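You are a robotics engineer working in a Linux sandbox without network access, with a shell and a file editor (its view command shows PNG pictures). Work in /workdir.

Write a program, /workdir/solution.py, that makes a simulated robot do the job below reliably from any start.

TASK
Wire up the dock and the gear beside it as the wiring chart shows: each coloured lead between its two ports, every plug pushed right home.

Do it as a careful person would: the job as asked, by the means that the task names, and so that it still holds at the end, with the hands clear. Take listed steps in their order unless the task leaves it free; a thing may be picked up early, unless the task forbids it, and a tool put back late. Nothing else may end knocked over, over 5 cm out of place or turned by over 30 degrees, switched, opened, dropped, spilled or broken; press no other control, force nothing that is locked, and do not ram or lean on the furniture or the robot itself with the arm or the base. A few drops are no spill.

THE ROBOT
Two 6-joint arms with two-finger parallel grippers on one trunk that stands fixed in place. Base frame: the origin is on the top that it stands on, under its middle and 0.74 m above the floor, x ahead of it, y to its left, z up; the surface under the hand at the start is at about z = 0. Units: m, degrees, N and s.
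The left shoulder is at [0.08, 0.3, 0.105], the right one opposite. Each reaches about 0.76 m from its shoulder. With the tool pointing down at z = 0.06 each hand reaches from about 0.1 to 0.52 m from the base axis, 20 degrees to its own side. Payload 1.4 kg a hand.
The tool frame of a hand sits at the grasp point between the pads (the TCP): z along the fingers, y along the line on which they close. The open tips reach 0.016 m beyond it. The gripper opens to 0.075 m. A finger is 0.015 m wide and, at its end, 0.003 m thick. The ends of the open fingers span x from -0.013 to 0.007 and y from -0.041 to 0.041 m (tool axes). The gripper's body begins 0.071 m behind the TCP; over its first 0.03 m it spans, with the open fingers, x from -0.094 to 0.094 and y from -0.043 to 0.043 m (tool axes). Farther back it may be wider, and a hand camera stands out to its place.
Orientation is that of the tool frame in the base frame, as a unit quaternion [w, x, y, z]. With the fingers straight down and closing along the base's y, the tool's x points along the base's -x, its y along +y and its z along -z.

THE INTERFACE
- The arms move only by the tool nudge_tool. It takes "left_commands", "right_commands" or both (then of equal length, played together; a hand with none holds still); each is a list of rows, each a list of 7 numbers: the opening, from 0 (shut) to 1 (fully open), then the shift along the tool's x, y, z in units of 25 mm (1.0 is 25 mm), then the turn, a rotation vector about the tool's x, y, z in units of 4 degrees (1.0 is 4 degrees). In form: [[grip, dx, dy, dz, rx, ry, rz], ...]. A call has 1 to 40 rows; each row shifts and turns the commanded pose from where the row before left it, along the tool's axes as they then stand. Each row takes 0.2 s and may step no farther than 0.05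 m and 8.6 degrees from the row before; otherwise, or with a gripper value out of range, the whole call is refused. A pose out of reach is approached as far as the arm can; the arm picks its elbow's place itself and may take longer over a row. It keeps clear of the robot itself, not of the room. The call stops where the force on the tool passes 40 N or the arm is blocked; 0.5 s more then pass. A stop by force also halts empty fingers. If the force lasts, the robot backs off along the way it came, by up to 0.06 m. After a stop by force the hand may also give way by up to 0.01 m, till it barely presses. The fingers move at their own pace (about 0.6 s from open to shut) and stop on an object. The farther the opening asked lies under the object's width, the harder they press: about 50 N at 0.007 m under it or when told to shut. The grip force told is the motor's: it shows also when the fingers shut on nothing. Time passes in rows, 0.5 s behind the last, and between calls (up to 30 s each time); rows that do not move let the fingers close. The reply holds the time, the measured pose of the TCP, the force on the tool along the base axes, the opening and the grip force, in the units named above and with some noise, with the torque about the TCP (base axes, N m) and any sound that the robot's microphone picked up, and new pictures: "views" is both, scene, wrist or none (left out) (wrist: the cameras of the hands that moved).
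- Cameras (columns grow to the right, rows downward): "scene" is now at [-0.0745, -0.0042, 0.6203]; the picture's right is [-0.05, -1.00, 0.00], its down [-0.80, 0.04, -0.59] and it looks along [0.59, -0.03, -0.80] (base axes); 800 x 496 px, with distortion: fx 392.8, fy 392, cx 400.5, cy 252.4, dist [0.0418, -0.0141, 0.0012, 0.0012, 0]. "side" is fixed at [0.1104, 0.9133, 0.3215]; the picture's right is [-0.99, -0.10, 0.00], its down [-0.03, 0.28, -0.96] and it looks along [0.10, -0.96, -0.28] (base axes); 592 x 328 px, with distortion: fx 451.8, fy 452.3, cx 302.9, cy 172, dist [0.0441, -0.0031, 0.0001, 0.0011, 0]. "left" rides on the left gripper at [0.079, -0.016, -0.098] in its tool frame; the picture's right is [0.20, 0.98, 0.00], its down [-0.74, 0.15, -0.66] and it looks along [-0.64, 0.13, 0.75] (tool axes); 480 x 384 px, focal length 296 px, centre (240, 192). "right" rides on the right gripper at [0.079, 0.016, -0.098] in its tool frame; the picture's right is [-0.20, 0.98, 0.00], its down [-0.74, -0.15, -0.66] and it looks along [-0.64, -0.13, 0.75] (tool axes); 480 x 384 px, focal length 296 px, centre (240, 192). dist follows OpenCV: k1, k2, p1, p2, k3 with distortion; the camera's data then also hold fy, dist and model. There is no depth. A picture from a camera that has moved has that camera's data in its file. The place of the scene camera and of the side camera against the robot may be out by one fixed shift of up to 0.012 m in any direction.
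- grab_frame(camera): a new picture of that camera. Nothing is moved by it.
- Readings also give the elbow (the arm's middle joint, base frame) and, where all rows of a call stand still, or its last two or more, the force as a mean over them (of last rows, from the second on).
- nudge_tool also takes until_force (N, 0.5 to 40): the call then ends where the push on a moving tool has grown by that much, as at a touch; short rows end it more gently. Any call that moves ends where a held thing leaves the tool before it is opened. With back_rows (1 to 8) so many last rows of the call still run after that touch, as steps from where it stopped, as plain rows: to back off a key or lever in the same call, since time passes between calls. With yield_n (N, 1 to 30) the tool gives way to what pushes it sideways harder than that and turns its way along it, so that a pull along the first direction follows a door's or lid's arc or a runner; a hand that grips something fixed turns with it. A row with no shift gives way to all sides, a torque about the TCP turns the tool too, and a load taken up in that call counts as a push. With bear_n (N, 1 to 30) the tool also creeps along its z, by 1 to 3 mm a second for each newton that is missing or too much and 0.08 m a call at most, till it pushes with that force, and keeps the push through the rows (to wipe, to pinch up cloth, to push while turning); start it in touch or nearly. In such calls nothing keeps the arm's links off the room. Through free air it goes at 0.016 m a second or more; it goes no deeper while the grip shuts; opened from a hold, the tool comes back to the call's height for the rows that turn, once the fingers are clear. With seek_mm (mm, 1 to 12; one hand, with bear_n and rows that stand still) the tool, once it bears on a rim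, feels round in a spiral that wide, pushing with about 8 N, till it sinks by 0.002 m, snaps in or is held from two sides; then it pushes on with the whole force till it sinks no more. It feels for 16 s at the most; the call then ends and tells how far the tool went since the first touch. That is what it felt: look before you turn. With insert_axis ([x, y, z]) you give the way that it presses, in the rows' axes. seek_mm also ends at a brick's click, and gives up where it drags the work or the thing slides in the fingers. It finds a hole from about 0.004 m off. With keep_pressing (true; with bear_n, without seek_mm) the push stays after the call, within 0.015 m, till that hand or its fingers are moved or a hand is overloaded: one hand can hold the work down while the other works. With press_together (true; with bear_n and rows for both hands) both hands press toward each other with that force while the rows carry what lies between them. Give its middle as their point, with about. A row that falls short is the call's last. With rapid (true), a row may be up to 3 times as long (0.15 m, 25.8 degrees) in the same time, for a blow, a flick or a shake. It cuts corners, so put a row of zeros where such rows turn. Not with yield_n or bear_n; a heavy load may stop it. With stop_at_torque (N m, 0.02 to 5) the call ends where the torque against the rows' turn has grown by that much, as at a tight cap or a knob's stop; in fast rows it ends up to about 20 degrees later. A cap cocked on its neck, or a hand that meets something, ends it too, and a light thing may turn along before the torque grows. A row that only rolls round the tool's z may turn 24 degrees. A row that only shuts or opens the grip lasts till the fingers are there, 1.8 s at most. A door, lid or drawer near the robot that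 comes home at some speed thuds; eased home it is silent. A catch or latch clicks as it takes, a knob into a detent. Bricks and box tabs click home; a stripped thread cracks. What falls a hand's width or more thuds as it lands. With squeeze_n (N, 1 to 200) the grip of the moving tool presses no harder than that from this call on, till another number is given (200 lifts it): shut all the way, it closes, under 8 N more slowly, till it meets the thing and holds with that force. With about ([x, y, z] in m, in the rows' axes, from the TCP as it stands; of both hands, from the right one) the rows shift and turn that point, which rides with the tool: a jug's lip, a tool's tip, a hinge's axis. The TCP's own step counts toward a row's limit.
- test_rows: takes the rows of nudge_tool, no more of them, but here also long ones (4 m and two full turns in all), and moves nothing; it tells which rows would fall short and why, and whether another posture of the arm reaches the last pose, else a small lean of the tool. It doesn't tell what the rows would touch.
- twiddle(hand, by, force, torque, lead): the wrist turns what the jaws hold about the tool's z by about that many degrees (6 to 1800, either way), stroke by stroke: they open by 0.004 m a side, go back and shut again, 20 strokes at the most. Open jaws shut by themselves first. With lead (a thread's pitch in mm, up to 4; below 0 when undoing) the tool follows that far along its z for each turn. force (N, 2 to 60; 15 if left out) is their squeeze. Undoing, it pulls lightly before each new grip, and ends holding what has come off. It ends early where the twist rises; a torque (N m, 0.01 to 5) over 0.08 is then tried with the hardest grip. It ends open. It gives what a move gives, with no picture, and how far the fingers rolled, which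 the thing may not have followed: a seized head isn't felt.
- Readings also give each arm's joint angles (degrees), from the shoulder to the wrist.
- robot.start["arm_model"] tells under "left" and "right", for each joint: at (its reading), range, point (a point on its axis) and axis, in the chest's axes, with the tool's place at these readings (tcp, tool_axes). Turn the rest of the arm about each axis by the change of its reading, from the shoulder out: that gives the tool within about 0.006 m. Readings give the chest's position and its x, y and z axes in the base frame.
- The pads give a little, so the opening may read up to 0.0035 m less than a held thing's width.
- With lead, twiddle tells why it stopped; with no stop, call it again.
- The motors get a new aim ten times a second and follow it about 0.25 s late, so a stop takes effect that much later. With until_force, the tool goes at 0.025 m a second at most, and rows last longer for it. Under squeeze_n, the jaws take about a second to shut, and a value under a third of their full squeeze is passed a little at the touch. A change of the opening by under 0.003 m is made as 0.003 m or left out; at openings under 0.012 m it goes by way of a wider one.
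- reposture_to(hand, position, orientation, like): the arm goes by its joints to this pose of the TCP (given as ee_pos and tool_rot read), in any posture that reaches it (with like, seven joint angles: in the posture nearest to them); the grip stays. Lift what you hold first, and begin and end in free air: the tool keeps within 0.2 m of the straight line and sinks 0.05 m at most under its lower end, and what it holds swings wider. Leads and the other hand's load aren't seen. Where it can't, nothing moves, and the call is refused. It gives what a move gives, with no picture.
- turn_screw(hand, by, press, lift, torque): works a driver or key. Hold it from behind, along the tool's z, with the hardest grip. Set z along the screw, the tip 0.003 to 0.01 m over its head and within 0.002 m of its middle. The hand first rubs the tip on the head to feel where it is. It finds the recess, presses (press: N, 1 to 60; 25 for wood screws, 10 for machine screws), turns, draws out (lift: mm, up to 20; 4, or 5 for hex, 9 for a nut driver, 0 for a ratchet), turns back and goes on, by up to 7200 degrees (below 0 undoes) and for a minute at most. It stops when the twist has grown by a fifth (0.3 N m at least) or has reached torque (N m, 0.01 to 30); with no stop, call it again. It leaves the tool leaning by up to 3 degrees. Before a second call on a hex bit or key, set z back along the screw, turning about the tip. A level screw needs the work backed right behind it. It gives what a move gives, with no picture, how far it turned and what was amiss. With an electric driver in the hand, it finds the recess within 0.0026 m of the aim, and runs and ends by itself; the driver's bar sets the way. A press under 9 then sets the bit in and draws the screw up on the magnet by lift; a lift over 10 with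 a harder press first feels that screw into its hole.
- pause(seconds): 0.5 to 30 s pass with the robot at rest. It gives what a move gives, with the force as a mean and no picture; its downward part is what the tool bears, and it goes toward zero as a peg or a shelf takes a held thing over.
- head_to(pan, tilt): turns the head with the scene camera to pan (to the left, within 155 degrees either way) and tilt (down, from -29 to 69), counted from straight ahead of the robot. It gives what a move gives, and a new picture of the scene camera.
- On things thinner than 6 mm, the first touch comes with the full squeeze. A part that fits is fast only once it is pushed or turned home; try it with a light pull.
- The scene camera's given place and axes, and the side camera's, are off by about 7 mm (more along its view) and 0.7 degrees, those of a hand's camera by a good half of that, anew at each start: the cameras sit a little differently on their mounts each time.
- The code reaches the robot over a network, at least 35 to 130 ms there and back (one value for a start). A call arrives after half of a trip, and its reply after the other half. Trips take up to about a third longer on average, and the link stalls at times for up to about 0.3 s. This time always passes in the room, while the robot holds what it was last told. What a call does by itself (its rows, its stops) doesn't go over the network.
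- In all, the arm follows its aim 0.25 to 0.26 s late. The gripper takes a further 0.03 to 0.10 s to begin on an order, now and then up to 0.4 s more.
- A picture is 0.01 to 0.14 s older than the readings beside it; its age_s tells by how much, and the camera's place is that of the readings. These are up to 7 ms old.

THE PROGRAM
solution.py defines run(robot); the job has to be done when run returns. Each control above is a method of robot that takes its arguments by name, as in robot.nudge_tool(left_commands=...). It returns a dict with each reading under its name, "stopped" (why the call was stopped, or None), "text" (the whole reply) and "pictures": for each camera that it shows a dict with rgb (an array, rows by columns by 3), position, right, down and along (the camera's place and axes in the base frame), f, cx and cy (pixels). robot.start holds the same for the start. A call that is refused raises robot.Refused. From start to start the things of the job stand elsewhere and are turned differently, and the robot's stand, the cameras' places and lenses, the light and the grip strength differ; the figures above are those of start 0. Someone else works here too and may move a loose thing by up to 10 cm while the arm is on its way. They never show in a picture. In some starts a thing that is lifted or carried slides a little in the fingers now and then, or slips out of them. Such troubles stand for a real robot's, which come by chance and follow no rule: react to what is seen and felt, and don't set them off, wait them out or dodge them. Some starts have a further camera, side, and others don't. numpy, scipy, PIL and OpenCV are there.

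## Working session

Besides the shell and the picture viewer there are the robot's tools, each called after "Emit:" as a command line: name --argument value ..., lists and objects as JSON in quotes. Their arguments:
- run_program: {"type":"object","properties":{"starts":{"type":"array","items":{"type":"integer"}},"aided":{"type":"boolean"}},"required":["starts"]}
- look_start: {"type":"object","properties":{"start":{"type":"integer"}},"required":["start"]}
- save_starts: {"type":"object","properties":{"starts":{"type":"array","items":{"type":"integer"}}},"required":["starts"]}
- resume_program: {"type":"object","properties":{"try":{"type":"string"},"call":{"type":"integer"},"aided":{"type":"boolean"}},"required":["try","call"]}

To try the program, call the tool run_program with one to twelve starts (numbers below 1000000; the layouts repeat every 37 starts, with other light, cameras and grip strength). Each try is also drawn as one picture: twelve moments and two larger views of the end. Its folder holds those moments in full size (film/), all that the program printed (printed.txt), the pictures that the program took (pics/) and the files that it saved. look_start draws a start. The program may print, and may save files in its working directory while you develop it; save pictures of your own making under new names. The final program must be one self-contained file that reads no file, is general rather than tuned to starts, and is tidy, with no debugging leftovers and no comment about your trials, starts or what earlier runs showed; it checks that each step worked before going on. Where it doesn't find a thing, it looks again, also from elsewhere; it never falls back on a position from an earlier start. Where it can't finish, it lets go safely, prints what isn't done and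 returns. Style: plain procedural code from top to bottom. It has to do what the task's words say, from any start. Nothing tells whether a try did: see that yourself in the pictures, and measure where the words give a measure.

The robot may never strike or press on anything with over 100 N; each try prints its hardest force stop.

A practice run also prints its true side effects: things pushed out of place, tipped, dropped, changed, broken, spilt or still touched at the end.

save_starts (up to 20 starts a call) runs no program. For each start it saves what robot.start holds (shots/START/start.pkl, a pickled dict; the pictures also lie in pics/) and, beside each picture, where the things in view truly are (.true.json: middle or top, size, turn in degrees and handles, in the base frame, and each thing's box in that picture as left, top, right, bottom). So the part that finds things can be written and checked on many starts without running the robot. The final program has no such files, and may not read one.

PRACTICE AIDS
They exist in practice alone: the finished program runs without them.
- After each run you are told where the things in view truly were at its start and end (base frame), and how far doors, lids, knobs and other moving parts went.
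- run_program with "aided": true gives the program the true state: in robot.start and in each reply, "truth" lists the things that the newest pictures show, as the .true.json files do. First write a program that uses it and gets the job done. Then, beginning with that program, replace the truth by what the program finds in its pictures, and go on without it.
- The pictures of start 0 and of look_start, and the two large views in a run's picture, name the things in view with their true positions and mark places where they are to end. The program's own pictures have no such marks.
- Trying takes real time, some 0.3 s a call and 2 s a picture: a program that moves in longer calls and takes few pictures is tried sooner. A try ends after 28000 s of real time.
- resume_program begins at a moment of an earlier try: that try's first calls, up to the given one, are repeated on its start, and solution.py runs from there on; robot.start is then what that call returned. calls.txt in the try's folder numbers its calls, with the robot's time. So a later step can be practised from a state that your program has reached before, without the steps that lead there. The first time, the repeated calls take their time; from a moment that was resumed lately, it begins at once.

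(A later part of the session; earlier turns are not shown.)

Emit:
run_program --starts '[202,204,205,207,208,209,210,213,214,216,217,218]'

```text
start 202: the program ran to its end; ended at 1172 s after 883 calls; force stops 0; side effects: none; picture: runs/066_start202/film.png
truly, at the start (base frame, m): green lead middle [0.367, 0.092, 0.003]; green plug middle [0.36, 0.241, 0.006], turned -7.0 degrees; green plug middle [0.41, 0.227, 0.006], turned -7.0 degrees; blue lead middle [0.319, 0.227, 0.003]; blue plug middle [0.358, 0.342, 0.006], turned 2.0 degrees; blue plug middle [0.411, 0.335, 0.006], turned 2.0 degrees; red lead middle [0.39, -0.072, 0.003]; red plug middle [0.376, 0.073, 0.006], turned -4.0 degrees; red plug middle [0.427, 0.062, 0.006], turned -5.0 degrees; yellow lead middle [0.227, -0.176, 0.003]; yellow plug middle [0.222, -0.027, 0.007], turned -8.0 degrees; yellow plug middle [0.272, -0.042, 0.007], turned -8.0 degrees; black lead middle [0.155, -0.393, 0.003]; black plug middle [0.22, -0.261, 0.007], turned -36.0 degrees; black plug middle [0.257, -0.298, 0.007], turned -36.0 degrees; purple lead middle [0.379, -0.448, 0.003]
truly, at the end (base frame, m): green lead middle [0.327, 0.222, 0.011]; green plug middle [0.458, 0.345, 0.03], turned -90.0 degrees; green plug middle [0.458, 0.115, 0.03], turned -90.0 degrees; blue lead middle [0.336, 0.188, 0.012]; blue plug middle [0.455, 0.225, 0.03], turned -89.0 degrees; blue plug middle [0.455, 0.065, 0.03], turned -90.0 degrees; red lead middle [0.335, -0.094, 0.013]; red plug middle [0.455, 0.015, 0.03], turned -90.0 degrees; red plug middle [0.455, -0.167, 0.03], turned -90.0 degrees; yellow lead middle [0.324, -0.15, 0.014]; yellow plug middle [0.458, -0.035, 0.03], turned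 -90.0 degrees; yellow plug middle [0.458, -0.252, 0.03], turned -90.0 degrees; black lead middle [0.34, -0.243, 0.013]; black plug middle [0.456, -0.085, 0.03], turned -90.0 degrees; black plug middle [0.456, -0.396, 0.03], turned -90.0 degrees; purple lead middle [0.319, -0.378, 0.011]

start 204: the program ran to its end; ended at 797 s after 580 calls; force stops 0; side effects: none; picture: runs/066_start204/film.png
truly, at the start (base frame, m): green lead middle [0.296, 0.341, 0.003]; green plug middle [0.385, 0.451, 0.006], turned -30.0 degrees; blue lead middle [0.236, 0.31, 0.004]; blue plug middle [0.173, 0.444, 0.006], turned 15.0 degrees; blue plug middle [0.226, 0.448, 0.006], turned 14.0 degrees; red lead middle [0.374, -0.07, 0.003]; red plug middle [0.358, 0.075, 0.006], turned -4.0 degrees; red plug middle [0.409, 0.064, 0.006], turned -4.0 degrees; yellow lead middle [0.225, 0.038, 0.003]; yellow plug middle [0.209, 0.189, 0.007], turned -22.0 degrees; yellow plug middle [0.254, 0.162, 0.007], turned -22.0 degrees; black lead middle [0.202, -0.196, 0.003]; black plug middle [0.151, -0.059, 0.007], turned 10.0 degrees; black plug middle [0.204, -0.057, 0.007], turned 10.0 degrees; purple lead middle [0.442, -0.322, 0.003]; purple plug middle [0.4, -0.192, 0.007], turned 25.0 degrees
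truly, at the end (base frame, m): green lead middle [0.326, 0.326, 0.013]; green plug middle [0.458, 0.445, 0.03], turned -90.0 degrees; green plug middle [0.458, 0.215, 0.03], turned -90.0 degrees; blue lead middle [0.32, 0.238, 0.012]; blue plug middle [0.455, 0.325, 0.03], turned -90.0 degrees; blue plug middle [0.455, 0.165, 0.03], turned -90.0 degrees; red lead middle [0.323, 0.017, 0.012]; red plug middle [0.455, 0.115, 0.03], turned -90.0 degrees; red plug middle [0.455, -0.067, 0.03], turned -90.0 degrees; yellow lead middle [0.328, -0.063, 0.013]; yellow plug middle [0.457, 0.065, 0.03], turned -90.0 degrees; yellow plug middle [0.457, -0.152, 0.03], turned -90.0 degrees; black lead middle [0.34, -0.144, 0.013]; black plug middle [0.456, 0.015, 0.03], turned -90.0 degrees; black plug middle [0.455, -0.296, 0.03], turned -90.0 degrees; purple lead middle [0.322, -0.254, 0.012]

start 205: the program ran to its end; ended at 1717 s after 1384 calls; force stops 1, the hardest at 40 N; side effects: none; picture: runs/066_start205/film.png
truly, at the start (base frame, m): green lead middle [0.232, 0.021, 0.004]; green plug middle [0.278, 0.165, 0.006], turned -21.0 degrees; green plug middle [0.317, 0.13, 0.006], turned -26.0 degrees; blue lead middle [0.252, 0.109, 0.004]; blue plug middle [0.256, 0.26, 0.006], turned -12.0 degrees; blue plug middle [0.303, 0.232, 0.006], turned -9.0 degrees; red lead middle [0.291, -0.2, 0.003]; red plug middle [0.318, -0.055, 0.006], turned -21.0 degrees; red plug middle [0.363, -0.082, 0.006], turned -21.0 degrees; yellow lead middle [0.201, -0.279, 0.003]; yellow plug middle [0.174, -0.133, 0.007], turned 1.0 degrees; yellow plug middle [0.226, -0.14, 0.007], turned -3.0 degrees; black lead middle [0.261, -0.532, 0.003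]; black plug middle [0.231, -0.396, 0.007], turned 24.0 degrees; purple lead middle [0.367, -0.527, 0.003]; purple plug middle [0.311, -0.397, 0.007], turned 20.0 degrees
truly, at the end (base frame, m): green lead middle [0.277, 0.121, 0.012]; green plug middle [0.408, 0.245, 0.03], turned -90.0 degrees; green plug middle [0.408, 0.015, 0.03], turned -90.0 degrees; blue lead middle [0.27, 0.04, 0.013]; blue plug middle [0.405, 0.125, 0.03], turned -90.0 degrees; blue plug middle [0.405, -0.035, 0.03], turned -90.0 degrees; red lead middle [0.272, -0.181, 0.011]; red plug middle [0.405, -0.085, 0.03], turned -90.0 degrees; red plug middle [0.405, -0.267, 0.03], turned -90.0 degrees; yellow lead middle [0.293, -0.242, 0.015]; yellow plug middle [0.407, -0.352, 0.03], turned -90.0 degrees; yellow plug middle [0.408, -0.135, 0.03], turned -90.0 degrees; black lead middle [0.293, -0.35, 0.018]; black plug middle [0.405, -0.185, 0.031], turned -90.0 degrees; black plug middle [0.406, -0.496, 0.03], turned -90.0 degrees; purple lead middle [0.29, -0.508, 0.012]

start 207: the program ran to its end; ended at 747 s after 640 calls; force stops 0; side effects: none; picture: runs/066_start207/film.png
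truly, at the start (base frame, m): green lead middle [0.355, 0.096, 0.003]; green plug middle [0.382, 0.243, 0.006], turned -20.0 degrees; green plug middle [0.428, 0.217, 0.006], turned -20.0 degrees; blue lead middle [0.141, 0.084, 0.003]; blue plug middle [0.164, 0.229, 0.006], turned -19.0 degrees; blue plug middle [0.211, 0.204, 0.006], turned -19.0 degrees; red lead middle [0.309, -0.228, 0.006]; red plug middle [0.335, -0.084, 0.006], turned -15.0 degrees; red plug middle [0.379, -0.11, 0.006], turned -27.0 degrees; yellow lead middle [0.222, -0.183, 0.003]; yellow plug middle [0.218, -0.034, 0.007], turned -6.0 degrees; yellow plug middle [0.268, -0.051, 0.007], turned -8.0 degrees; black lead middle [0.119, -0.452, 0.003]; black plug middle [0.159, -0.311, 0.007], turned -26.0 degrees; black plug middle [0.202, -0.34, 0.007], turned -26.0 degrees; purple lead middle [0.294, -0.487, 0.003]
truly, at the end (base frame, m): green lead middle [0.327, 0.125, 0.013]; green plug middle [0.458, 0.245, 0.03], turned -90.0 degrees; green plug middle [0.458, 0.015, 0.03], turned -90.0 degrees; blue lead middle [0.32, 0.042, 0.013]; blue plug middle [0.455, 0.125, 0.03], turned -90.0 degrees; blue plug middle [0.455, -0.035, 0.03], turned -90.0 degrees; red lead middle [0.322, -0.181, 0.012]; red plug middle [0.455, -0.085, 0.03], turned -90.0 degrees; red plug middle [0.455, -0.267, 0.03], turned -90.0 degrees; yellow lead middle [0.325, -0.247, 0.014]; yellow plug middle [0.458, -0.135, 0.03], turned -90.0 degrees; yellow plug middle [0.458, -0.352, 0.03], turned -90.0 degrees; black lead middle [0.34, -0.343, 0.013]; black plug middle [0.456, -0.185, 0.03], turned -90.0 degrees; black plug middle [0.456, -0.496, 0.03], turned -90.0 degrees; purple lead middle [0.319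, -0.478, 0.011]

start 208: the program ran to its end; ended at 711 s after 469 calls; force stops 1, the hardest at 40 N; side effects: none; picture: runs/066_start208/film.png
truly, at the start (base frame, m): green lead middle [0.336, 0.243, 0.003]; green plug middle [0.341, 0.392, 0.006], turned -12.0 degrees; green plug middle [0.39, 0.374, 0.006], turned -12.0 degrees; blue lead middle [0.272, 0.312, 0.003]; blue plug middle [0.245, 0.456, 0.006], turned 1.0 degrees; blue plug middle [0.297, 0.449, 0.006], turned 1.0 degrees; red lead middle [0.382, -0.161, 0.003]; red plug middle [0.351, -0.018, 0.006], turned 2.0 degrees; red plug middle [0.403, -0.024, 0.006], turned 2.0 degrees; yellow lead middle [0.208, -0.02, 0.003]; yellow plug middle [0.26, 0.119, 0.007], turned -31.0 degrees; yellow plug middle [0.301, 0.086, 0.007], turned -31.0 degrees; black lead middle [0.246, -0.404, 0.004]; black plug middle [0.247, -0.257, 0.007], turned -10.0 degrees; black plug middle [0.295, -0.274, 0.007], turned -11.0 degrees; purple lead middle [0.317, -0.33, 0.003]
truly, at the end (base frame, m): green lead middle [0.328, 0.275, 0.012]; green plug middle [0.458, 0.395, 0.03], turned -90.0 degrees; green plug middle [0.458, 0.165, 0.03], turned -90.0 degrees; blue lead middle [0.32, 0.186, 0.012]; blue plug middle [0.456, 0.275, 0.03], turned -90.0 degrees; blue plug middle [0.455, 0.115, 0.03], turned -90.0 degrees; red lead middle [0.322, -0.034, 0.012]; red plug middle [0.455, 0.065, 0.03], turned -90.0 degrees; red plug middle [0.456, -0.117, 0.03], turned -90.0 degrees; yellow lead middle [0.325, -0.098, 0.014]; yellow plug middle [0.458, 0.015, 0.03], turned -90.0 degrees; yellow plug middle [0.458, -0.202, 0.03], turned -90.0 degrees; black lead middle [0.339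, -0.193, 0.014]; black plug middle [0.456, -0.035, 0.03], turned -90.0 degrees; black plug middle [0.456, -0.346, 0.03], turned -90.0 degrees; purple lead middle [0.319, -0.327, 0.012]

start 209: the program ran to its end; ended at 826 s after 570 calls; force stops 0; side effects: none; picture: runs/066_start209/film.png
truly, at the start (base frame, m): green lead middle [0.332, 0.325, 0.003]; green plug middle [0.389, 0.463, 0.006], turned -32.0 degrees; green plug middle [0.429, 0.428, 0.006], turned -32.0 degrees; blue lead middle [0.191, 0.322, 0.003]; blue plug middle [0.235, 0.462, 0.006], turned -27.0 degrees; blue plug middle [0.278, 0.431, 0.006], turned -27.0 degrees; red lead middle [0.37, 0.032, 0.003]; red plug middle [0.351, 0.178, 0.006], turned -3.0 degrees; red plug middle [0.403, 0.167, 0.006], turned -3.0 degrees; yellow lead middle [0.274, -0.037, 0.003]; yellow plug middle [0.242, 0.108, 0.007], turned 2.0 degrees; yellow plug middle [0.294, 0.103, 0.007], turned 2.0 degrees; black lead middle [0.187, -0.235, 0.003]; black plug middle [0.145, -0.095, 0.007], turned 7.0 degrees; black plug middle [0.197, -0.097, 0.007], turned 7.0 degrees; purple lead middle [0.368, -0.33, 0.003]
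truly, at the end (base frame, m): green lead middle [0.326, 0.326, 0.014]; green plug middle [0.458, 0.445, 0.03], turned -90.0 degrees; green plug middle [0.458, 0.215, 0.03], turned -90.0 degrees; blue lead middle [0.32, 0.238, 0.012]; blue plug middle [0.455, 0.325, 0.03], turned -90.0 degrees; blue plug middle [0.455, 0.165, 0.03], turned -90.0 degrees; red lead middle [0.342, 0.009, 0.013]; red plug middle [0.455, 0.115, 0.03], turned -90.0 degrees; red plug middle [0.455, -0.067, 0.03], turned -90.0 degrees; yellow lead middle [0.33, -0.059, 0.013]; yellow plug middle [0.457, 0.065, 0.03], turned -90.0 degrees; yellow plug middle [0.457, -0.152, 0.03], turned -90.0 degrees; black lead middle [0.339, -0.144, 0.013]; black plug middle [0.456, 0.015, 0.03], turned -89.0 degrees; black plug middle [0.456, -0.296, 0.03], turned -90.0 degrees; purple lead middle [0.319, -0.284, 0.011]

start 210: the program ran to its end; ended at 812 s after 584 calls; force stops 0; side effects: none; picture: runs/066_start210/film.png
truly, at the start (base frame, m): green lead middle [0.41, 0.316, 0.003]; green plug middle [0.346, 0.451, 0.006], turned 16.0 degrees; green plug middle [0.398, 0.457, 0.006], turned 16.0 degrees; blue lead middle [0.201, 0.291, 0.003]; blue plug middle [0.166, 0.434, 0.006], turned 4.0 degrees; blue plug middle [0.219, 0.429, 0.006], turned 4.0 degrees; red lead middle [0.325, -0.1, 0.003]; red plug middle [0.328, 0.046, 0.006], turned -11.0 degrees; red plug middle [0.377, 0.028, 0.006], turned -11.0 degrees; yellow lead middle [0.193, -0.037, 0.003]; yellow plug middle [0.188, 0.112, 0.007], turned -10.0 degrees; yellow plug middle [0.238, 0.095, 0.007], turned -9.0 degrees; black lead middle [0.172, -0.18, 0.004]; black plug middle [0.142, -0.033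, 0.007], turned -7.0 degrees; black plug middle [0.192, -0.049, 0.007], turned 12.0 degrees; purple lead middle [0.405, -0.319, 0.003]
truly, at the end (base frame, m): green lead middle [0.397, 0.307, 0.012]; green plug middle [0.458, 0.445, 0.03], turned -90.0 degrees; green plug middle [0.458, 0.215, 0.03], turned -90.0 degrees; blue lead middle [0.328, 0.223, 0.011]; blue plug middle [0.455, 0.325, 0.029], turned -89.0 degrees; blue plug middle [0.455, 0.165, 0.03], turned -90.0 degrees; red lead middle [0.322, 0.018, 0.012]; red plug middle [0.455, 0.115, 0.03], turned -89.0 degrees; red plug middle [0.456, -0.067, 0.03], turned -90.0 degrees; yellow lead middle [0.325, -0.049, 0.014]; yellow plug middle [0.458, 0.065, 0.03], turned -90.0 degrees; yellow plug middle [0.458, -0.152, 0.03], turned -90.0 degrees; black lead middle [0.339, -0.143, 0.014]; black plug middle [0.456, 0.015, 0.03], turned -90.0 degrees; black plug middle [0.456, -0.296, 0.03], turned -91.0 degrees; purple lead middle [0.319, -0.275, 0.012]

start 213: the program ran to its end; ended at 932 s after 646 calls; force stops 0; side effects: none; picture: runs/066_start213/film.png
truly, at the start (base frame, m): green lead middle [0.385, 0.393, 0.003]; green plug middle [0.362, 0.54, 0.006], turned -1.0 degrees; green plug middle [0.414, 0.532, 0.006], turned -1.0 degrees; blue lead middle [0.234, 0.351, 0.003]; blue plug middle [0.156, 0.475, 0.006], turned 22.0 degrees; blue plug middle [0.207, 0.488, 0.006], turned 22.0 degrees; red lead middle [0.349, 0.092, 0.003]; red plug middle [0.36, 0.205, 0.006], turned -1.0 degrees; red plug middle [0.412, 0.196, 0.006], turned -1.0 degrees; yellow lead middle [0.228, 0.052, 0.003]; yellow plug middle [0.252, 0.199, 0.007], turned -19.0 degrees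; yellow plug middle [0.298, 0.174, 0.007], turned -19.0 degrees; black lead middle [0.354, -0.07, 0.003]; black plug middle [0.361, 0.077, 0.007], turned -12.0 degrees; black plug middle [0.41, 0.058, 0.007], turned -14.0 degrees; purple lead middle [0.441, -0.183, 0.003]
truly, at the end (base frame, m): green lead middle [0.353, 0.407, 0.013]; green plug middle [0.458, 0.545, 0.03], turned -90.0 degrees; green plug middle [0.458, 0.315, 0.03], turned -90.0 degrees; blue lead middle [0.328, 0.326, 0.012]; blue plug middle [0.455, 0.425, 0.03], turned -90.0 degrees; blue plug middle [0.455, 0.265, 0.03], turned -90.0 degrees; red lead middle [0.344, 0.136, 0.014]; red plug middle [0.455, 0.215, 0.03], turned -90.0 degrees; red plug middle [0.455, 0.033, 0.03], turned -90.0 degrees; yellow lead middle [0.325, 0.052, 0.014]; yellow plug middle [0.457, 0.165, 0.03], turned -90.0 degrees; yellow plug middle [0.457, -0.052, 0.03], turned -90.0 degrees; black lead middle [0.358, -0.042, 0.015]; black plug middle [0.456, 0.115, 0.03], turned -89.0 degrees; black plug middle [0.456, -0.196, 0.03], turned -90.0 degrees; purple lead middle [0.323, -0.156, 0.013]

start 214: the program ran to its end; ended at 766 s after 581 calls; force stops 0; side effects: none; picture: runs/066_start214/film.png
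truly, at the start (base frame, m): green lead middle [0.401, 0.544, 0.004]; green plug middle [0.435, 0.588, 0.006], turned 33.0 degrees; green plug middle [0.479, 0.632, 0.006], turned 40.0 degrees; blue lead middle [0.281, 0.347, 0.003]; blue plug middle [0.17, 0.443, 0.006], turned 39.0 degrees; blue plug middle [0.215, 0.47, 0.006], turned 39.0 degrees; red lead middle [0.3, 0.097, 0.004]; red plug middle [0.337, 0.238, 0.006], turned -23.0 degrees; red plug middle [0.382, 0.211, 0.006], turned -23.0 degrees; yellow lead middle [0.271, 0.055, 0.005]; yellow plug middle [0.199, 0.177, 0.007], turned 9.0 degrees; yellow plug middle [0.254, 0.201, 0.007], turned 15.0 degrees; black lead middle [0.212, -0.173, 0.003]; black plug middle [0.241, -0.029, 0.007], turned -21.0 degrees; black plug middle [0.285, -0.055, 0.007], turned -20.0 degrees; purple lead middle [0.3, -0.201, 0.003]
truly, at the end (base frame, m): green lead middle [0.438, 0.499, 0.032]; green plug middle [0.458, 0.545, 0.03], turned -90.0 degrees; green plug middle [0.458, 0.315, 0.03], turned -90.0 degrees; blue lead middle [0.32, 0.338, 0.012]; blue plug middle [0.455, 0.425, 0.03], turned -90.0 degrees; blue plug middle [0.455, 0.265, 0.03], turned -90.0 degrees; red lead middle [0.322, 0.121, 0.013]; red plug middle [0.455, 0.215, 0.03], turned -90.0 degrees; red plug middle [0.455, 0.033, 0.03], turned -90.0 degrees; yellow lead middle [0.331, 0.056, 0.012]; yellow plug middle [0.457, 0.164, 0.03], turned -89.0 degrees; yellow plug middle [0.457, -0.052, 0.03], turned -91.0 degrees; black lead middle [0.34, -0.045, 0.012]; black plug middle [0.456, 0.115, 0.03], turned -89.0 degrees; black plug middle [0.456, -0.196, 0.03], turned -90.0 degrees; purple lead middle [0.319, -0.176, 0.011]

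start 216: the program ran to its end; ended at 832 s after 600 calls; force stops 0; side effects: none; picture: runs/066_start216/film.png
truly, at the start (base frame, m): green lead middle [0.422, 0.354, 0.003]; green plug middle [0.424, 0.503, 0.006], turned -10.0 degrees; green plug middle [0.473, 0.486, 0.006], turned -10.0 degrees; blue lead middle [0.22, 0.352, 0.003]; blue plug middle [0.257, 0.494, 0.006], turned -25.0 degrees; blue plug middle [0.301, 0.465, 0.006], turned -25.0 degrees; red lead middle [0.309, -0.018, 0.003]; red plug middle [0.362, 0.119, 0.006], turned -31.0 degrees; red plug middle [0.402, 0.085, 0.006], turned -31.0 degrees; yellow lead middle [0.203, -0.041, 0.003]; yellow plug middle [0.216, 0.108, 0.007], turned -15.0 degrees; yellow plug middle [0.264, 0.087, 0.007], turned -15.0 degrees; black lead middle [0.193, -0.325, 0.003]; black plug middle [0.166, -0.181, 0.007], turned 1.0 degrees; black plug middle [0.218, -0.188, 0.007], turned 1.0 degrees; purple lead middle [0.339, -0.377, 0.003]
truly, at the end (base frame, m): green lead middle [0.344, 0.268, 0.014]; green plug middle [0.458, 0.395, 0.03], turned -90.0 degrees; green plug middle [0.458, 0.165, 0.03], turned -90.0 degrees; blue lead middle [0.323, 0.179, 0.013]; blue plug middle [0.455, 0.275, 0.03], turned -90.0 degrees; blue plug middle [0.455, 0.115, 0.03], turned -90.0 degrees; red lead middle [0.322, -0.033, 0.013]; red plug middle [0.455, 0.065, 0.03], turned -90.0 degrees; red plug middle [0.455, -0.117, 0.03], turned -90.0 degrees; yellow lead middle [0.325, -0.102, 0.012]; yellow plug middle [0.457, 0.015, 0.03], turned -90.0 degrees; yellow plug middle [0.457, -0.202, 0.03], turned -90.0 degrees; black lead middle [0.339, -0.189, 0.014]; black plug middle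 [0.455, -0.035, 0.03], turned -89.0 degrees; black plug middle [0.456, -0.346, 0.03], turned -90.0 degrees; purple lead middle [0.319, -0.333, 0.012]

start 217: the program ran to its end; ended at 709 s after 524 calls; force stops 0; side effects: none; picture: runs/066_start217/film.png
truly, at the start (base frame, m): green lead middle [0.289, 0.469, 0.003]; green plug middle [0.336, 0.614, 0.006], turned -37.0 degrees; green plug middle [0.372, 0.576, 0.006], turned -37.0 degrees; blue lead middle [0.205, 0.312, 0.003]; blue plug middle [0.164, 0.453, 0.006], turned 6.0 degrees; blue plug middle [0.217, 0.451, 0.006], turned 6.0 degrees; red lead middle [0.359, 0.121, 0.003]; red plug middle [0.383, 0.265, 0.006], turned -16.0 degrees; red plug middle [0.429, 0.241, 0.006], turned -15.0 degrees; yellow lead middle [0.343, 0.138, 0.005]; yellow plug middle [0.254, 0.261, 0.007], turned 20.0 degrees; yellow plug middle [0.317, 0.274, 0.007], turned 31.0 degrees; black lead middle [0.143, -0.092, 0.003]; black plug middle [0.129, 0.054, 0.007], turned -4.0 degrees; black plug middle [0.18, 0.042, 0.007], turned -4.0 degrees; purple lead middle [0.363, -0.202, 0.003]
truly, at the end (base frame, m): green lead middle [0.327, 0.418, 0.014]; green plug middle [0.458, 0.545, 0.03], turned -90.0 degrees; green plug middle [0.458, 0.315, 0.03], turned -90.0 degrees; blue lead middle [0.32, 0.337, 0.012]; blue plug middle [0.455, 0.425, 0.03], turned -90.0 degrees; blue plug middle [0.455, 0.265, 0.03], turned -90.0 degrees; red lead middle [0.36, 0.073, 0.015]; red plug middle [0.455, 0.215, 0.03], turned -90.0 degrees; red plug middle [0.455, 0.033, 0.03], turned -90.0 degrees; yellow lead middle [0.354, 0.051, 0.016]; yellow plug middle [0.458, 0.165, 0.03], turned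 -90.0 degrees; yellow plug middle [0.458, -0.052, 0.03], turned -90.0 degrees; black lead middle [0.344, -0.051, 0.014]; black plug middle [0.456, 0.115, 0.03], turned -90.0 degrees; black plug middle [0.456, -0.196, 0.03], turned -90.0 degrees; purple lead middle [0.319, -0.183, 0.012]

start 218: the program ran to its end; ended at 889 s after 699 calls; force stops 2, the hardest at 40 N; side effects: none; picture: runs/066_start218/film.png
truly, at the start (base frame, m): green lead middle [0.419, 0.115, 0.003]; green plug middle [0.429, 0.245, 0.006], turned 10.0 degrees; green plug middle [0.482, 0.246, 0.006], turned 10.0 degrees; blue lead middle [0.246, -0.088, 0.003]; blue plug middle [0.22, 0.057, 0.006], turned 0.0 degrees; blue plug middle [0.272, 0.049, 0.006], turned 0.0 degrees; red lead middle [0.377, -0.386, 0.003]; red plug middle [0.386, -0.24, 0.006], turned -14.0 degrees; red plug middle [0.435, -0.26, 0.006], turned -14.0 degrees; yellow lead middle [0.229, -0.361, 0.003]; yellow plug middle [0.209, -0.211, 0.007], turned -27.0 degrees; yellow plug middle [0.252, -0.242, 0.007], turned -27.0 degrees; black lead middle [0.116, -0.47, 0.003]; black plug middle [0.158, -0.329, 0.007], turned -26.0 degrees; black plug middle [0.201, -0.359, 0.007], turned -26.0 degrees; purple lead middle [0.44, -0.65, 0.003]
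truly, at the end (base frame, m): green lead middle [0.339, 0.043, 0.015]; green plug middle [0.458, 0.145, 0.03], turned -90.0 degrees; green plug middle [0.458, -0.085, 0.03], turned -90.0 degrees; blue lead middle [0.32, -0.062, 0.012]; blue plug middle [0.456, 0.025, 0.03], turned -90.0 degrees; blue plug middle [0.455, -0.135, 0.03], turned -90.0 degrees; red lead middle [0.322, -0.283, 0.012]; red plug middle [0.455, -0.185, 0.03], turned -90.0 degrees; red plug middle [0.455, -0.367, 0.03], turned -90.0 degrees; yellow lead middle [0.331, -0.368, 0.013]; yellow plug middle [0.458, -0.235, 0.03], turned -90.0 degrees; yellow plug middle [0.457, -0.452, 0.03], turned -90.0 degrees; black lead middle [0.339, -0.443, 0.015]; black plug middle [0.456, -0.285, 0.03], turned -89.0 degrees; black plug middle [0.456, -0.596, 0.03], turned -90.0 degrees; purple lead middle [0.32, -0.562, 0.011]
```

```bash
cd /workdir; grep -H "Not done" runs/066_*/printed.txt; ./an 66 | cut -c1-260 | head -70
```

```text
== 066_start202 plain 8
163 black(-246,-257,46) Lr164c3 t121 reach R121 NOSNAP240[5,-4,5] anewT inr6T@252p9
337 blue(-67,339,91) Ll338c0x56 DRAG- t172 R172 inl3F@440p16 Lr452(-151,62,-6) t167 inr3T@478p1
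550 green(-116,212,77) Ll551c5x-9 t018 DRAG(-165,167,25) Ll560(-204,197,100)c0x62 t022 DRAG(-203,91,89) Ll569(-212,96,100) t110 PASS(-162,343,60) Ll579(-165,338,66) t108 inl0T@604p1
610 None
615 None t022 DRAG(-226,-201,77)
629 FOLLOW yellow(-226,-201,77) Lr631(-230,-152,96)c28 t150 R147 inr8F@746p16 Lr758(-131,-250,14) t150 inr8T@783p1
== 066_start204 plain 10
132 black(-268,-163,102) Lr133c29 t120 R116 inr10T@198p7
474 green(-128,381,65) Ll475c1 t108 NOSNAP502[11,-2,3] anewT inl0T@514p1
== 066_start205 plain 5
62 purple(-69,-291,108) Lr63c1 t121 R121 NOSNAP100[5,0,-2] anewT inr11T@113p1
119 purple(-96,-368,99) Lr120 t121 PASS(-150,-316,30) Lr130(-148,-307,66) t121 BLOCK163 inr9T@165p3
171 black(-203,-301,114) Lr172c0x-5x-1x77 t016 DRAG(-220,-363,58) Lr183-
255 yellow(-253,-37,84) Lr256 t148 R152 BLOCK369 inr8T@372p14
378 yellow(-207,-50,84) Lr379c48x10x14 t016 DRAG(-146,-130,128) Lr389(-91,-123,68)c0x48 t023 DRAG(-133,-231,69) Lr398(-119,-231,84) t148 inr5T@423p1
501 green(-107,216,47) Ll502c124x52x56x60 t027 DRAG(-137,153,62) Ll511(-108,138,45)c11 t109 inl2T@535p1
581 None
586 None t000 t000 DRAG(-360,544,-178)
606 FOLLOW black(-360,544,-178) Ll608-
613 None t027 DRAG(-253,-371,158)
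627 FOLLOW black(-253,-371,158) Lr630-
633 None Lr638- Ll645- Lr664- Lr667- Lr677- Lr680- Lr689- Lr691- Lr705- Lr708-
714 SEARCH None ?6=inf ?10=inf
735 None t000 t000 DRAG(-344,545,180)
756 FOLLOW black(-344,545,180) reach Ll761-
764 None t023 DRAG(-153,-434,144)
776 FOLLOW black(-153,-434,144) Lr778(-121,-432,121)c0x88x92 t121 PASS(-208,-411,0) Lr788(-206,-387,57) t121 R090 Lr802(-189,-379,41)c5 ROLL0.0 t016 DRAG(-237,-423,42) Lr811(-284,-405,112) t121 PASS(-147,-283,72) Lr821(-142,-282,65) t121 inr6T@862p3
868 None
873 None t023 DRAG(-122,-356,17)
887 FOLLOW black(-122,-356,17) Lr889(-134,-438,-40) t117 inr10T@915p1 F40949 NOSNAP952[11,2,1] anewF PRESS9
== 066_start207 plain 10
95 purple(-172,-232,77) Lr96c0x-9x-5 t022 DRAG(-166,-323,97) Lr105(-141,-322,69) t122 BLOCK127 inr9T@129p1
135 black(-260,-231,62) Lr136 t120 inr10T@180p5
== 066_start208 plain 11
352 blue(-227,403,90) Ll353c0x96 t168 F40375 inl1T@378p1
== 066_start209 plain 11
164 black(-331,-190,95) Lr165 t122 R118 inr6T@247p11
== 066_start210 plain 9
62 purple(-69,-276,107) Lr63 t121 BLOCK85 inr11T@87p1
353 blue(-306,328,95) Ll354 t170 reach R170 BLOCK387 BLOCK388 NOSNAP391[4,-1,-0] BLOCK400 anewT inl1T@403p1 ?1=1.0
410 green(-81,345,105) Ll411 t112 R109 BLOCK476 BLOCK477 NOSNAP480[10,3,-4] BLOCK490 anewT inl2T@493p8
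== 066_start213 plain 7
67 purple(-24,-247,118) Lr68 t121 R117 inr11T@158p9
413 red(-58,-7,91) Ll414 t176 R170 inl7T@472p5
478 red(-112,0,87) Ll479 t169 R167 BLOCK508 inl4T@510p1
516 yellow(-168,-35,67) Ll517c88x66x70 t000 t022 DRAG(-224,-152,65) Ll532(-206,-144,65) t150 R150 inl8T@563p1
571 yellow(-221,-18,74) Ll572 t150 R150 BLOCK603 inl5T@605p1
== 066_start214 plain 10
263 yellow(-221,3,106) Ll264 t150 R151 NOSNAP299[1,3,1] NOSNAP314[9,1,4] NOSNAP329[14,-0,1] anewF anewT inl8T@340p2
489 green(8,421,81) Ll490c11x57 DRAG- t118 R109 BLOCK518 inl2T@521p1
== 066_start216 plain 10
240 black(-199,-221,2) Lr242-
247 black(-232,-144,178) Lr251-
398 green(0,433,78) Ll399 t110 R107 NOSNAP443[9,4,3] anewT inl2T@456p3
493 black(-199,-225,0) Lr495-
500 None t022 DRAG(-165,-204,-6)
514 FOLLOW black(-165,-204,-6) Lr516(-74,-210,-1) t118 inr10T@540p1
== 066_start217 plain 11
301 yellow(-212,39,106) Ll302 t149 R151 NOSNAP339[8,3,4] anewT inl5T@351p1
== 066_start218 plain 8
128 purple(-65,-322,124) Lr129 t120 PASS(-158,-456,30) Lr140(-184,-392,111) t120 PASS(-165,-187,71) Lr150(-164,-186,73) t122 inr11T@175p1
244 yellow(-229,-51,60) Lr245c58x40x44x76x80x84 t025 DRAG(-252,-161,73) Lr254(-264,-152,56)c24 t151 F40277 inr8T@280p1
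286 yellow(-277,-111,64) Lr287 t150 F40310 inr5T@312p1
480 None
485 None t018 DRAG(-306,-337,98)
499 FOLLOW black(-306,-337,98) Lr500(-307,-315,99) t120 PASS(-163,-88,60) Lr510(-163,-90,65) t120 inr6T@535p1
```

```bash
cd /workdir; wc -l src/*.py; cat src/a_head.py src/b_geom.py src/c_arm.py
```

```text
     9 src/a_head.py
    82 src/b_geom.py
    62 src/c_arm.py
   129 src/d_row.py
    31 src/d_scene.py
    67 src/e_cal.py
    91 src/f_room.py
    43 src/g_finger.py
   118 src/h_plug.py
   156 src/i_move.py
   188 src/j_find.py
   124 src/k_ready.py
    98 src/l_plan.py
   241 src/m_take.py
   312 src/n_insert.py
   222 src/o_run.py
    14 src/p_main.py
    10 src/t1.py
     4 src/t2.py
    12 src/t3.py
    14 src/t4.py
    17 src/t5.py
    18 src/t6.py
     7 src/t7.py
    35 src/t8.py
    14 src/t9.py
    36 src/x_dbg.py
    41 src/y_trace.py
  2195 total
from itertools import islice, product

import numpy as np
import cv2
from scipy.optimize import least_squares, linear_sum_assignment
from scipy.spatial.distance import cdist

HANDS = ('left', 'right')
S = {}


# ---------------------------------------------------------------- geometry

def rot(v):
    return cv2.Rodrigues(np.array(v, float))[0]


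def turn_of(R):
    """Rotation vector of a rotation matrix."""
    v = np.array([R[2, 1] - R[1, 2], R[0, 2] - R[2, 0], R[1, 0] - R[0, 1]]) / 2
    s, c = np.linalg.norm(v), (np.trace(R) - 1) / 2
    return v * np.arctan2(s, c) / s if s > 1e-7 else cv2.Rodrigues(np.ascontiguousarray(R))[0].ravel()


def frame(p=(0, 0, 0), R=np.eye(3)):
    T = np.eye(4)
    T[:3, :3], T[:3, 3] = R, p
    return T


def inv(T):
    return frame(-T[:3, :3].T @ T[:3, 3], T[:3, :3].T)


def apply(T, points):
    return np.asarray(points) @ T[:3, :3].T + T[:3, 3]


def moved(T, x):
    """T shifted by x[:3] and turned about its own origin by x[3:], both in the outer frame."""
    return frame(T[:3, 3] + x[:3], rot(x[3:6]) @ T[:3, :3])


def shifted(T, dx=0., dy=0., dz=0.):
    return frame(T[:3, 3] + [dx, dy, dz], T[:3, :3])


def gap(A, B):
    """The shift and turn that take A to B."""
    return np.r_[B[:3, 3] - A[:3, 3], turn_of(B[:3, :3] @ A[:3, :3].T)]


def about(axis, degrees):
    return rot(np.eye(3)[axis] * np.radians(degrees))


def tool_rot(yaw, tilt):
    """Fingers down, leaning forward by tilt, with forward turned to the heading yaw."""
    return about(2, yaw) @ about(1, -tilt) @ np.diag([-1., 1, -1])


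def heading(v):
    return np.degrees(np.arctan2(v[1], v[0]))


def wrap(degrees):
    return (degrees + 180) % 360 - 180


def pose_read(reply, hand):
    w, *v = reply[hand + '_tool_rot']
    n = np.linalg.norm(v)
    return frame(reply[hand + '_ee_pos'], rot(np.array(v) / max(n, 1e-9) * 2 * np.arctan2(n, w)))


def camera_read(pic):
    u, _, v = np.linalg.svd(np.array([pic['right'], pic['down'], pic['along']], float).T)
    return frame(pic['position'], u @ v)


def project(pic, C, points):
    c = (np.reshape(points, (-1, 3)) - C[:3, 3]) @ C[:3, :3]
    n = c[:, :2] / np.maximum(c[:, 2:], 1e-3)
    if 'dist' in pic:
        k1, k2, p1, p2, k3 = pic['dist']
        n = np.clip(n, -1.6, 1.6)
        x, y = n.T
        r = x * x + y * y
        n = np.c_[x * k + 2 * p1 * x * y + p2 * (r + 2 * x * x), y * k + p1 * (r + 2 * y * y) + 2 * p2 * x * y]
    return n * [pic['f'], pic.get('fy', pic['f'])] + [pic['cx'] - .5, pic['cy'] - .5]


# ---------------------------------------------------------------- the arms' model
# The world frame stands on the desk under the dock's USB 2 port: x into the devices, y to the left.
# S['told'] holds each arm as the robot describes it, in the base frame; S['arm'] holds it as calibrated, in the world frame.

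JOINTS = [0, 1, 3, 4, 5, 6]


def load_arm(start, hand):
    m = start['arm_model'][hand]
    chest = frame(start['chest position'], np.array(start['chest axes'], float).T)
    axes = np.array(m['axis'], float)[JOINTS] @ chest[:3, :3].T
    u, _, v = np.linalg.svd(np.array(m['tool_axes'], float).T)
    return dict(at=np.radians(m['at'])[JOINTS], range=np.radians(m['range'])[JOINTS], axes=axes / np.linalg.norm(axes, axis=1)[:, None],
                points=apply(chest, np.array(m['point'], float)[JOINTS]), tool=chest @ frame(m['tcp'], u @ v))


def forward(arm, q):
    """The tool's pose, the joints' axes and a point on each."""
    R, p, axes, points = np.eye(3), np.zeros(3), np.empty((6, 3)), np.empty((6, 3))
    for i, angle in enumerate(q - arm['at']):
        axes[i], points[i] = R @ arm['axes'][i], R @ arm['points'][i] + p
        R = R @ rot(arm['axes'][i] * angle)
        p = points[i] - R @ arm['points'][i]
    return frame(p, R) @ arm['tool'], axes, points


def jacobian(axes, points, at):
    a, r = axes.T, (at - points).T
    return np.r_[a[[1, 2, 0]] * r[[2, 0, 1]] - a[[2, 0, 1]] * r[[1, 2, 0]], a]


def tool_at(hand, q):
    return forward(S['arm'][hand], q)[0]


def joints_for(hand, T, q=None, margin=4.):
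    """The joint readings that put the tool at T, or None where the arm can't reach it."""
    arm = S['arm'][hand]
    if q is None:
        bearing = heading(T[:3, 3] - .16 * T[:3, 2] - .04 * T[:3, 0] - arm['points'][0])
        side = 1 if hand == 'left' else -1
        q = np.radians([-side * bearing, 30, 80, 60, 90, side * wrap(heading(T[:3, 1]) - bearing - 90)])
    for _ in range(20):
        at, axes, points = forward(arm, q)
        miss = gap(at, T)
        if np.abs(miss).max() < 2e-5:
            low, high = arm['range'].T + np.radians([[margin], [-margin]])
            return q if np.all((q > low) & (q < high)) else None
        J = jacobian(axes, points, at[:3, 3])
        step = np.linalg.solve(J.T @ J + 1e-5 * np.eye(6), J.T @ miss)
        q = q + step / max(1, np.abs(step).max() / .5)
    return None


def joints_read(reply, hand):
    """The joint readings, refined by the finer reading of the tool's pose."""
    q, weight = np.radians(reply[hand + '_joint angles'])[JOINTS], np.array([5, 5, 5, 1, 1, 1])
    at, axes, points = forward(S['told'][hand], q)
    J = jacobian(axes, points, at[:3, 3]) * weight[:, None]
    return q + np.linalg.solve(J.T @ J + 1e-3 * np.eye(6), J.T @ (gap(at, pose_read(reply, hand)) * weight))
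```

```bash
cd /workdir; W=220 ./lg 66_205 885 1000 | cut -c1-220 | tail -60; ls runs/066_start205; cat runs/066_start205/printed.txt | tail -5
```

```text
887 drag_cord right 0.0400 -> [-122.8 -356.9 6.5] yaw 17.2
887 follow_lead black -> black [-122.8 -356.9 6.5] yaw 17.2 sure -1.00
889 look_closely right -> black [-134.4 -438.2 6.5] yaw -40.8 sure 1.08 clutter 0
894 take right 0.0240 -> 0.0117 off [-0.7 1.6 0.2] F [-1 -0 4]
897 rear_rise right black -> 0.0015 tilt 45.1 tcp in plug [-28.5 0 10.9]
904 feel [-10.3 3.8 4.6] [-1.2 2.2 12.2] [4.5 3.3 17.4] [5 3.5 17.8] [5.8 3.9 18] [3.6 3.3 18.2] True
908 peck 0.0 0.3 [-5.4 2 0.1] [-2.4 0.5 -1.1] [0.8 0.5 -0.1] [2.1 1.7 1.4] [-8 -1 1]
915 push True [4.6 1.5 3.6] [7.5 1.9 3.4] [12.1 1.9 4.4] [14 3.1 5.2] [12.9 2.8 3.9] [10.6 1.1 2.3] [9.5 0.4 1.5]
915 plug_in right black 10 -> True
918 look_at_port 10 -> -0.0003
922 look_at_port 0 -> -0.0005
923 look_at_port 1 -> -0.0003
924 look_at_port 2 -> -0.0001
927 look_at_port 3 -> -0.0001
928 look_at_port 4 -> -0.0001
929 look_at_port 5 -> -0.0001
930 look_at_port 6 -> -0.0016
931 look_at_port 7 -> -0.0003
932 look_at_port 8 -> 0.0001
933 look_at_port 9 -> 0.0001
934 look_at_port 9 True -> 0.0001
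949 >> stopped in row 1 (right hand): the force on the tool passed its limit at 40 N (the readings are from after the stop); the commanded pose is now the measured one
952 push False [12.6 2.4 3.3] [13.8 2.8 3.4] [14.2 2.8 3.5] [14.8 3.2 3.9] [15.1 3.4 3.9] [15.3 3.5 4.2] [11.7 2.5 1.3]STOP [13.9 2.9 3.8] [11.9 2.2 2.2] [11.3 2.1 1.4]
952 push_anew right 9 0.0090 -> False
954 press_again 9 0.0001 False -> None
955 look_at_port 9 -> -0.0003
956 look_at_port 10 -> -0.0004
957 look_at_port 11 -> 0.0002
960 look_at_port 0 -> -0.0003
961 look_at_port 1 -> -0.0003
962 look_at_port 2 -> -0.0003
965 look_at_port 3 -> -0.0001
966 look_at_port 4 -> -0.0002
967 look_at_port 5 -> -0.0002
968 look_at_port 6 -> -0.0018
969 look_at_port 7 -> -0.0003
970 look_at_port 8 -> 0.0001
971 look_at_port 9 -> -0.0003
972 look_at_port 10 -> -0.0006
973 look_at_port 11 -> 0.0001
calls.txt
dbg.txt
film
film.png
log.pkl
pics
printed.txt
solution.py
```

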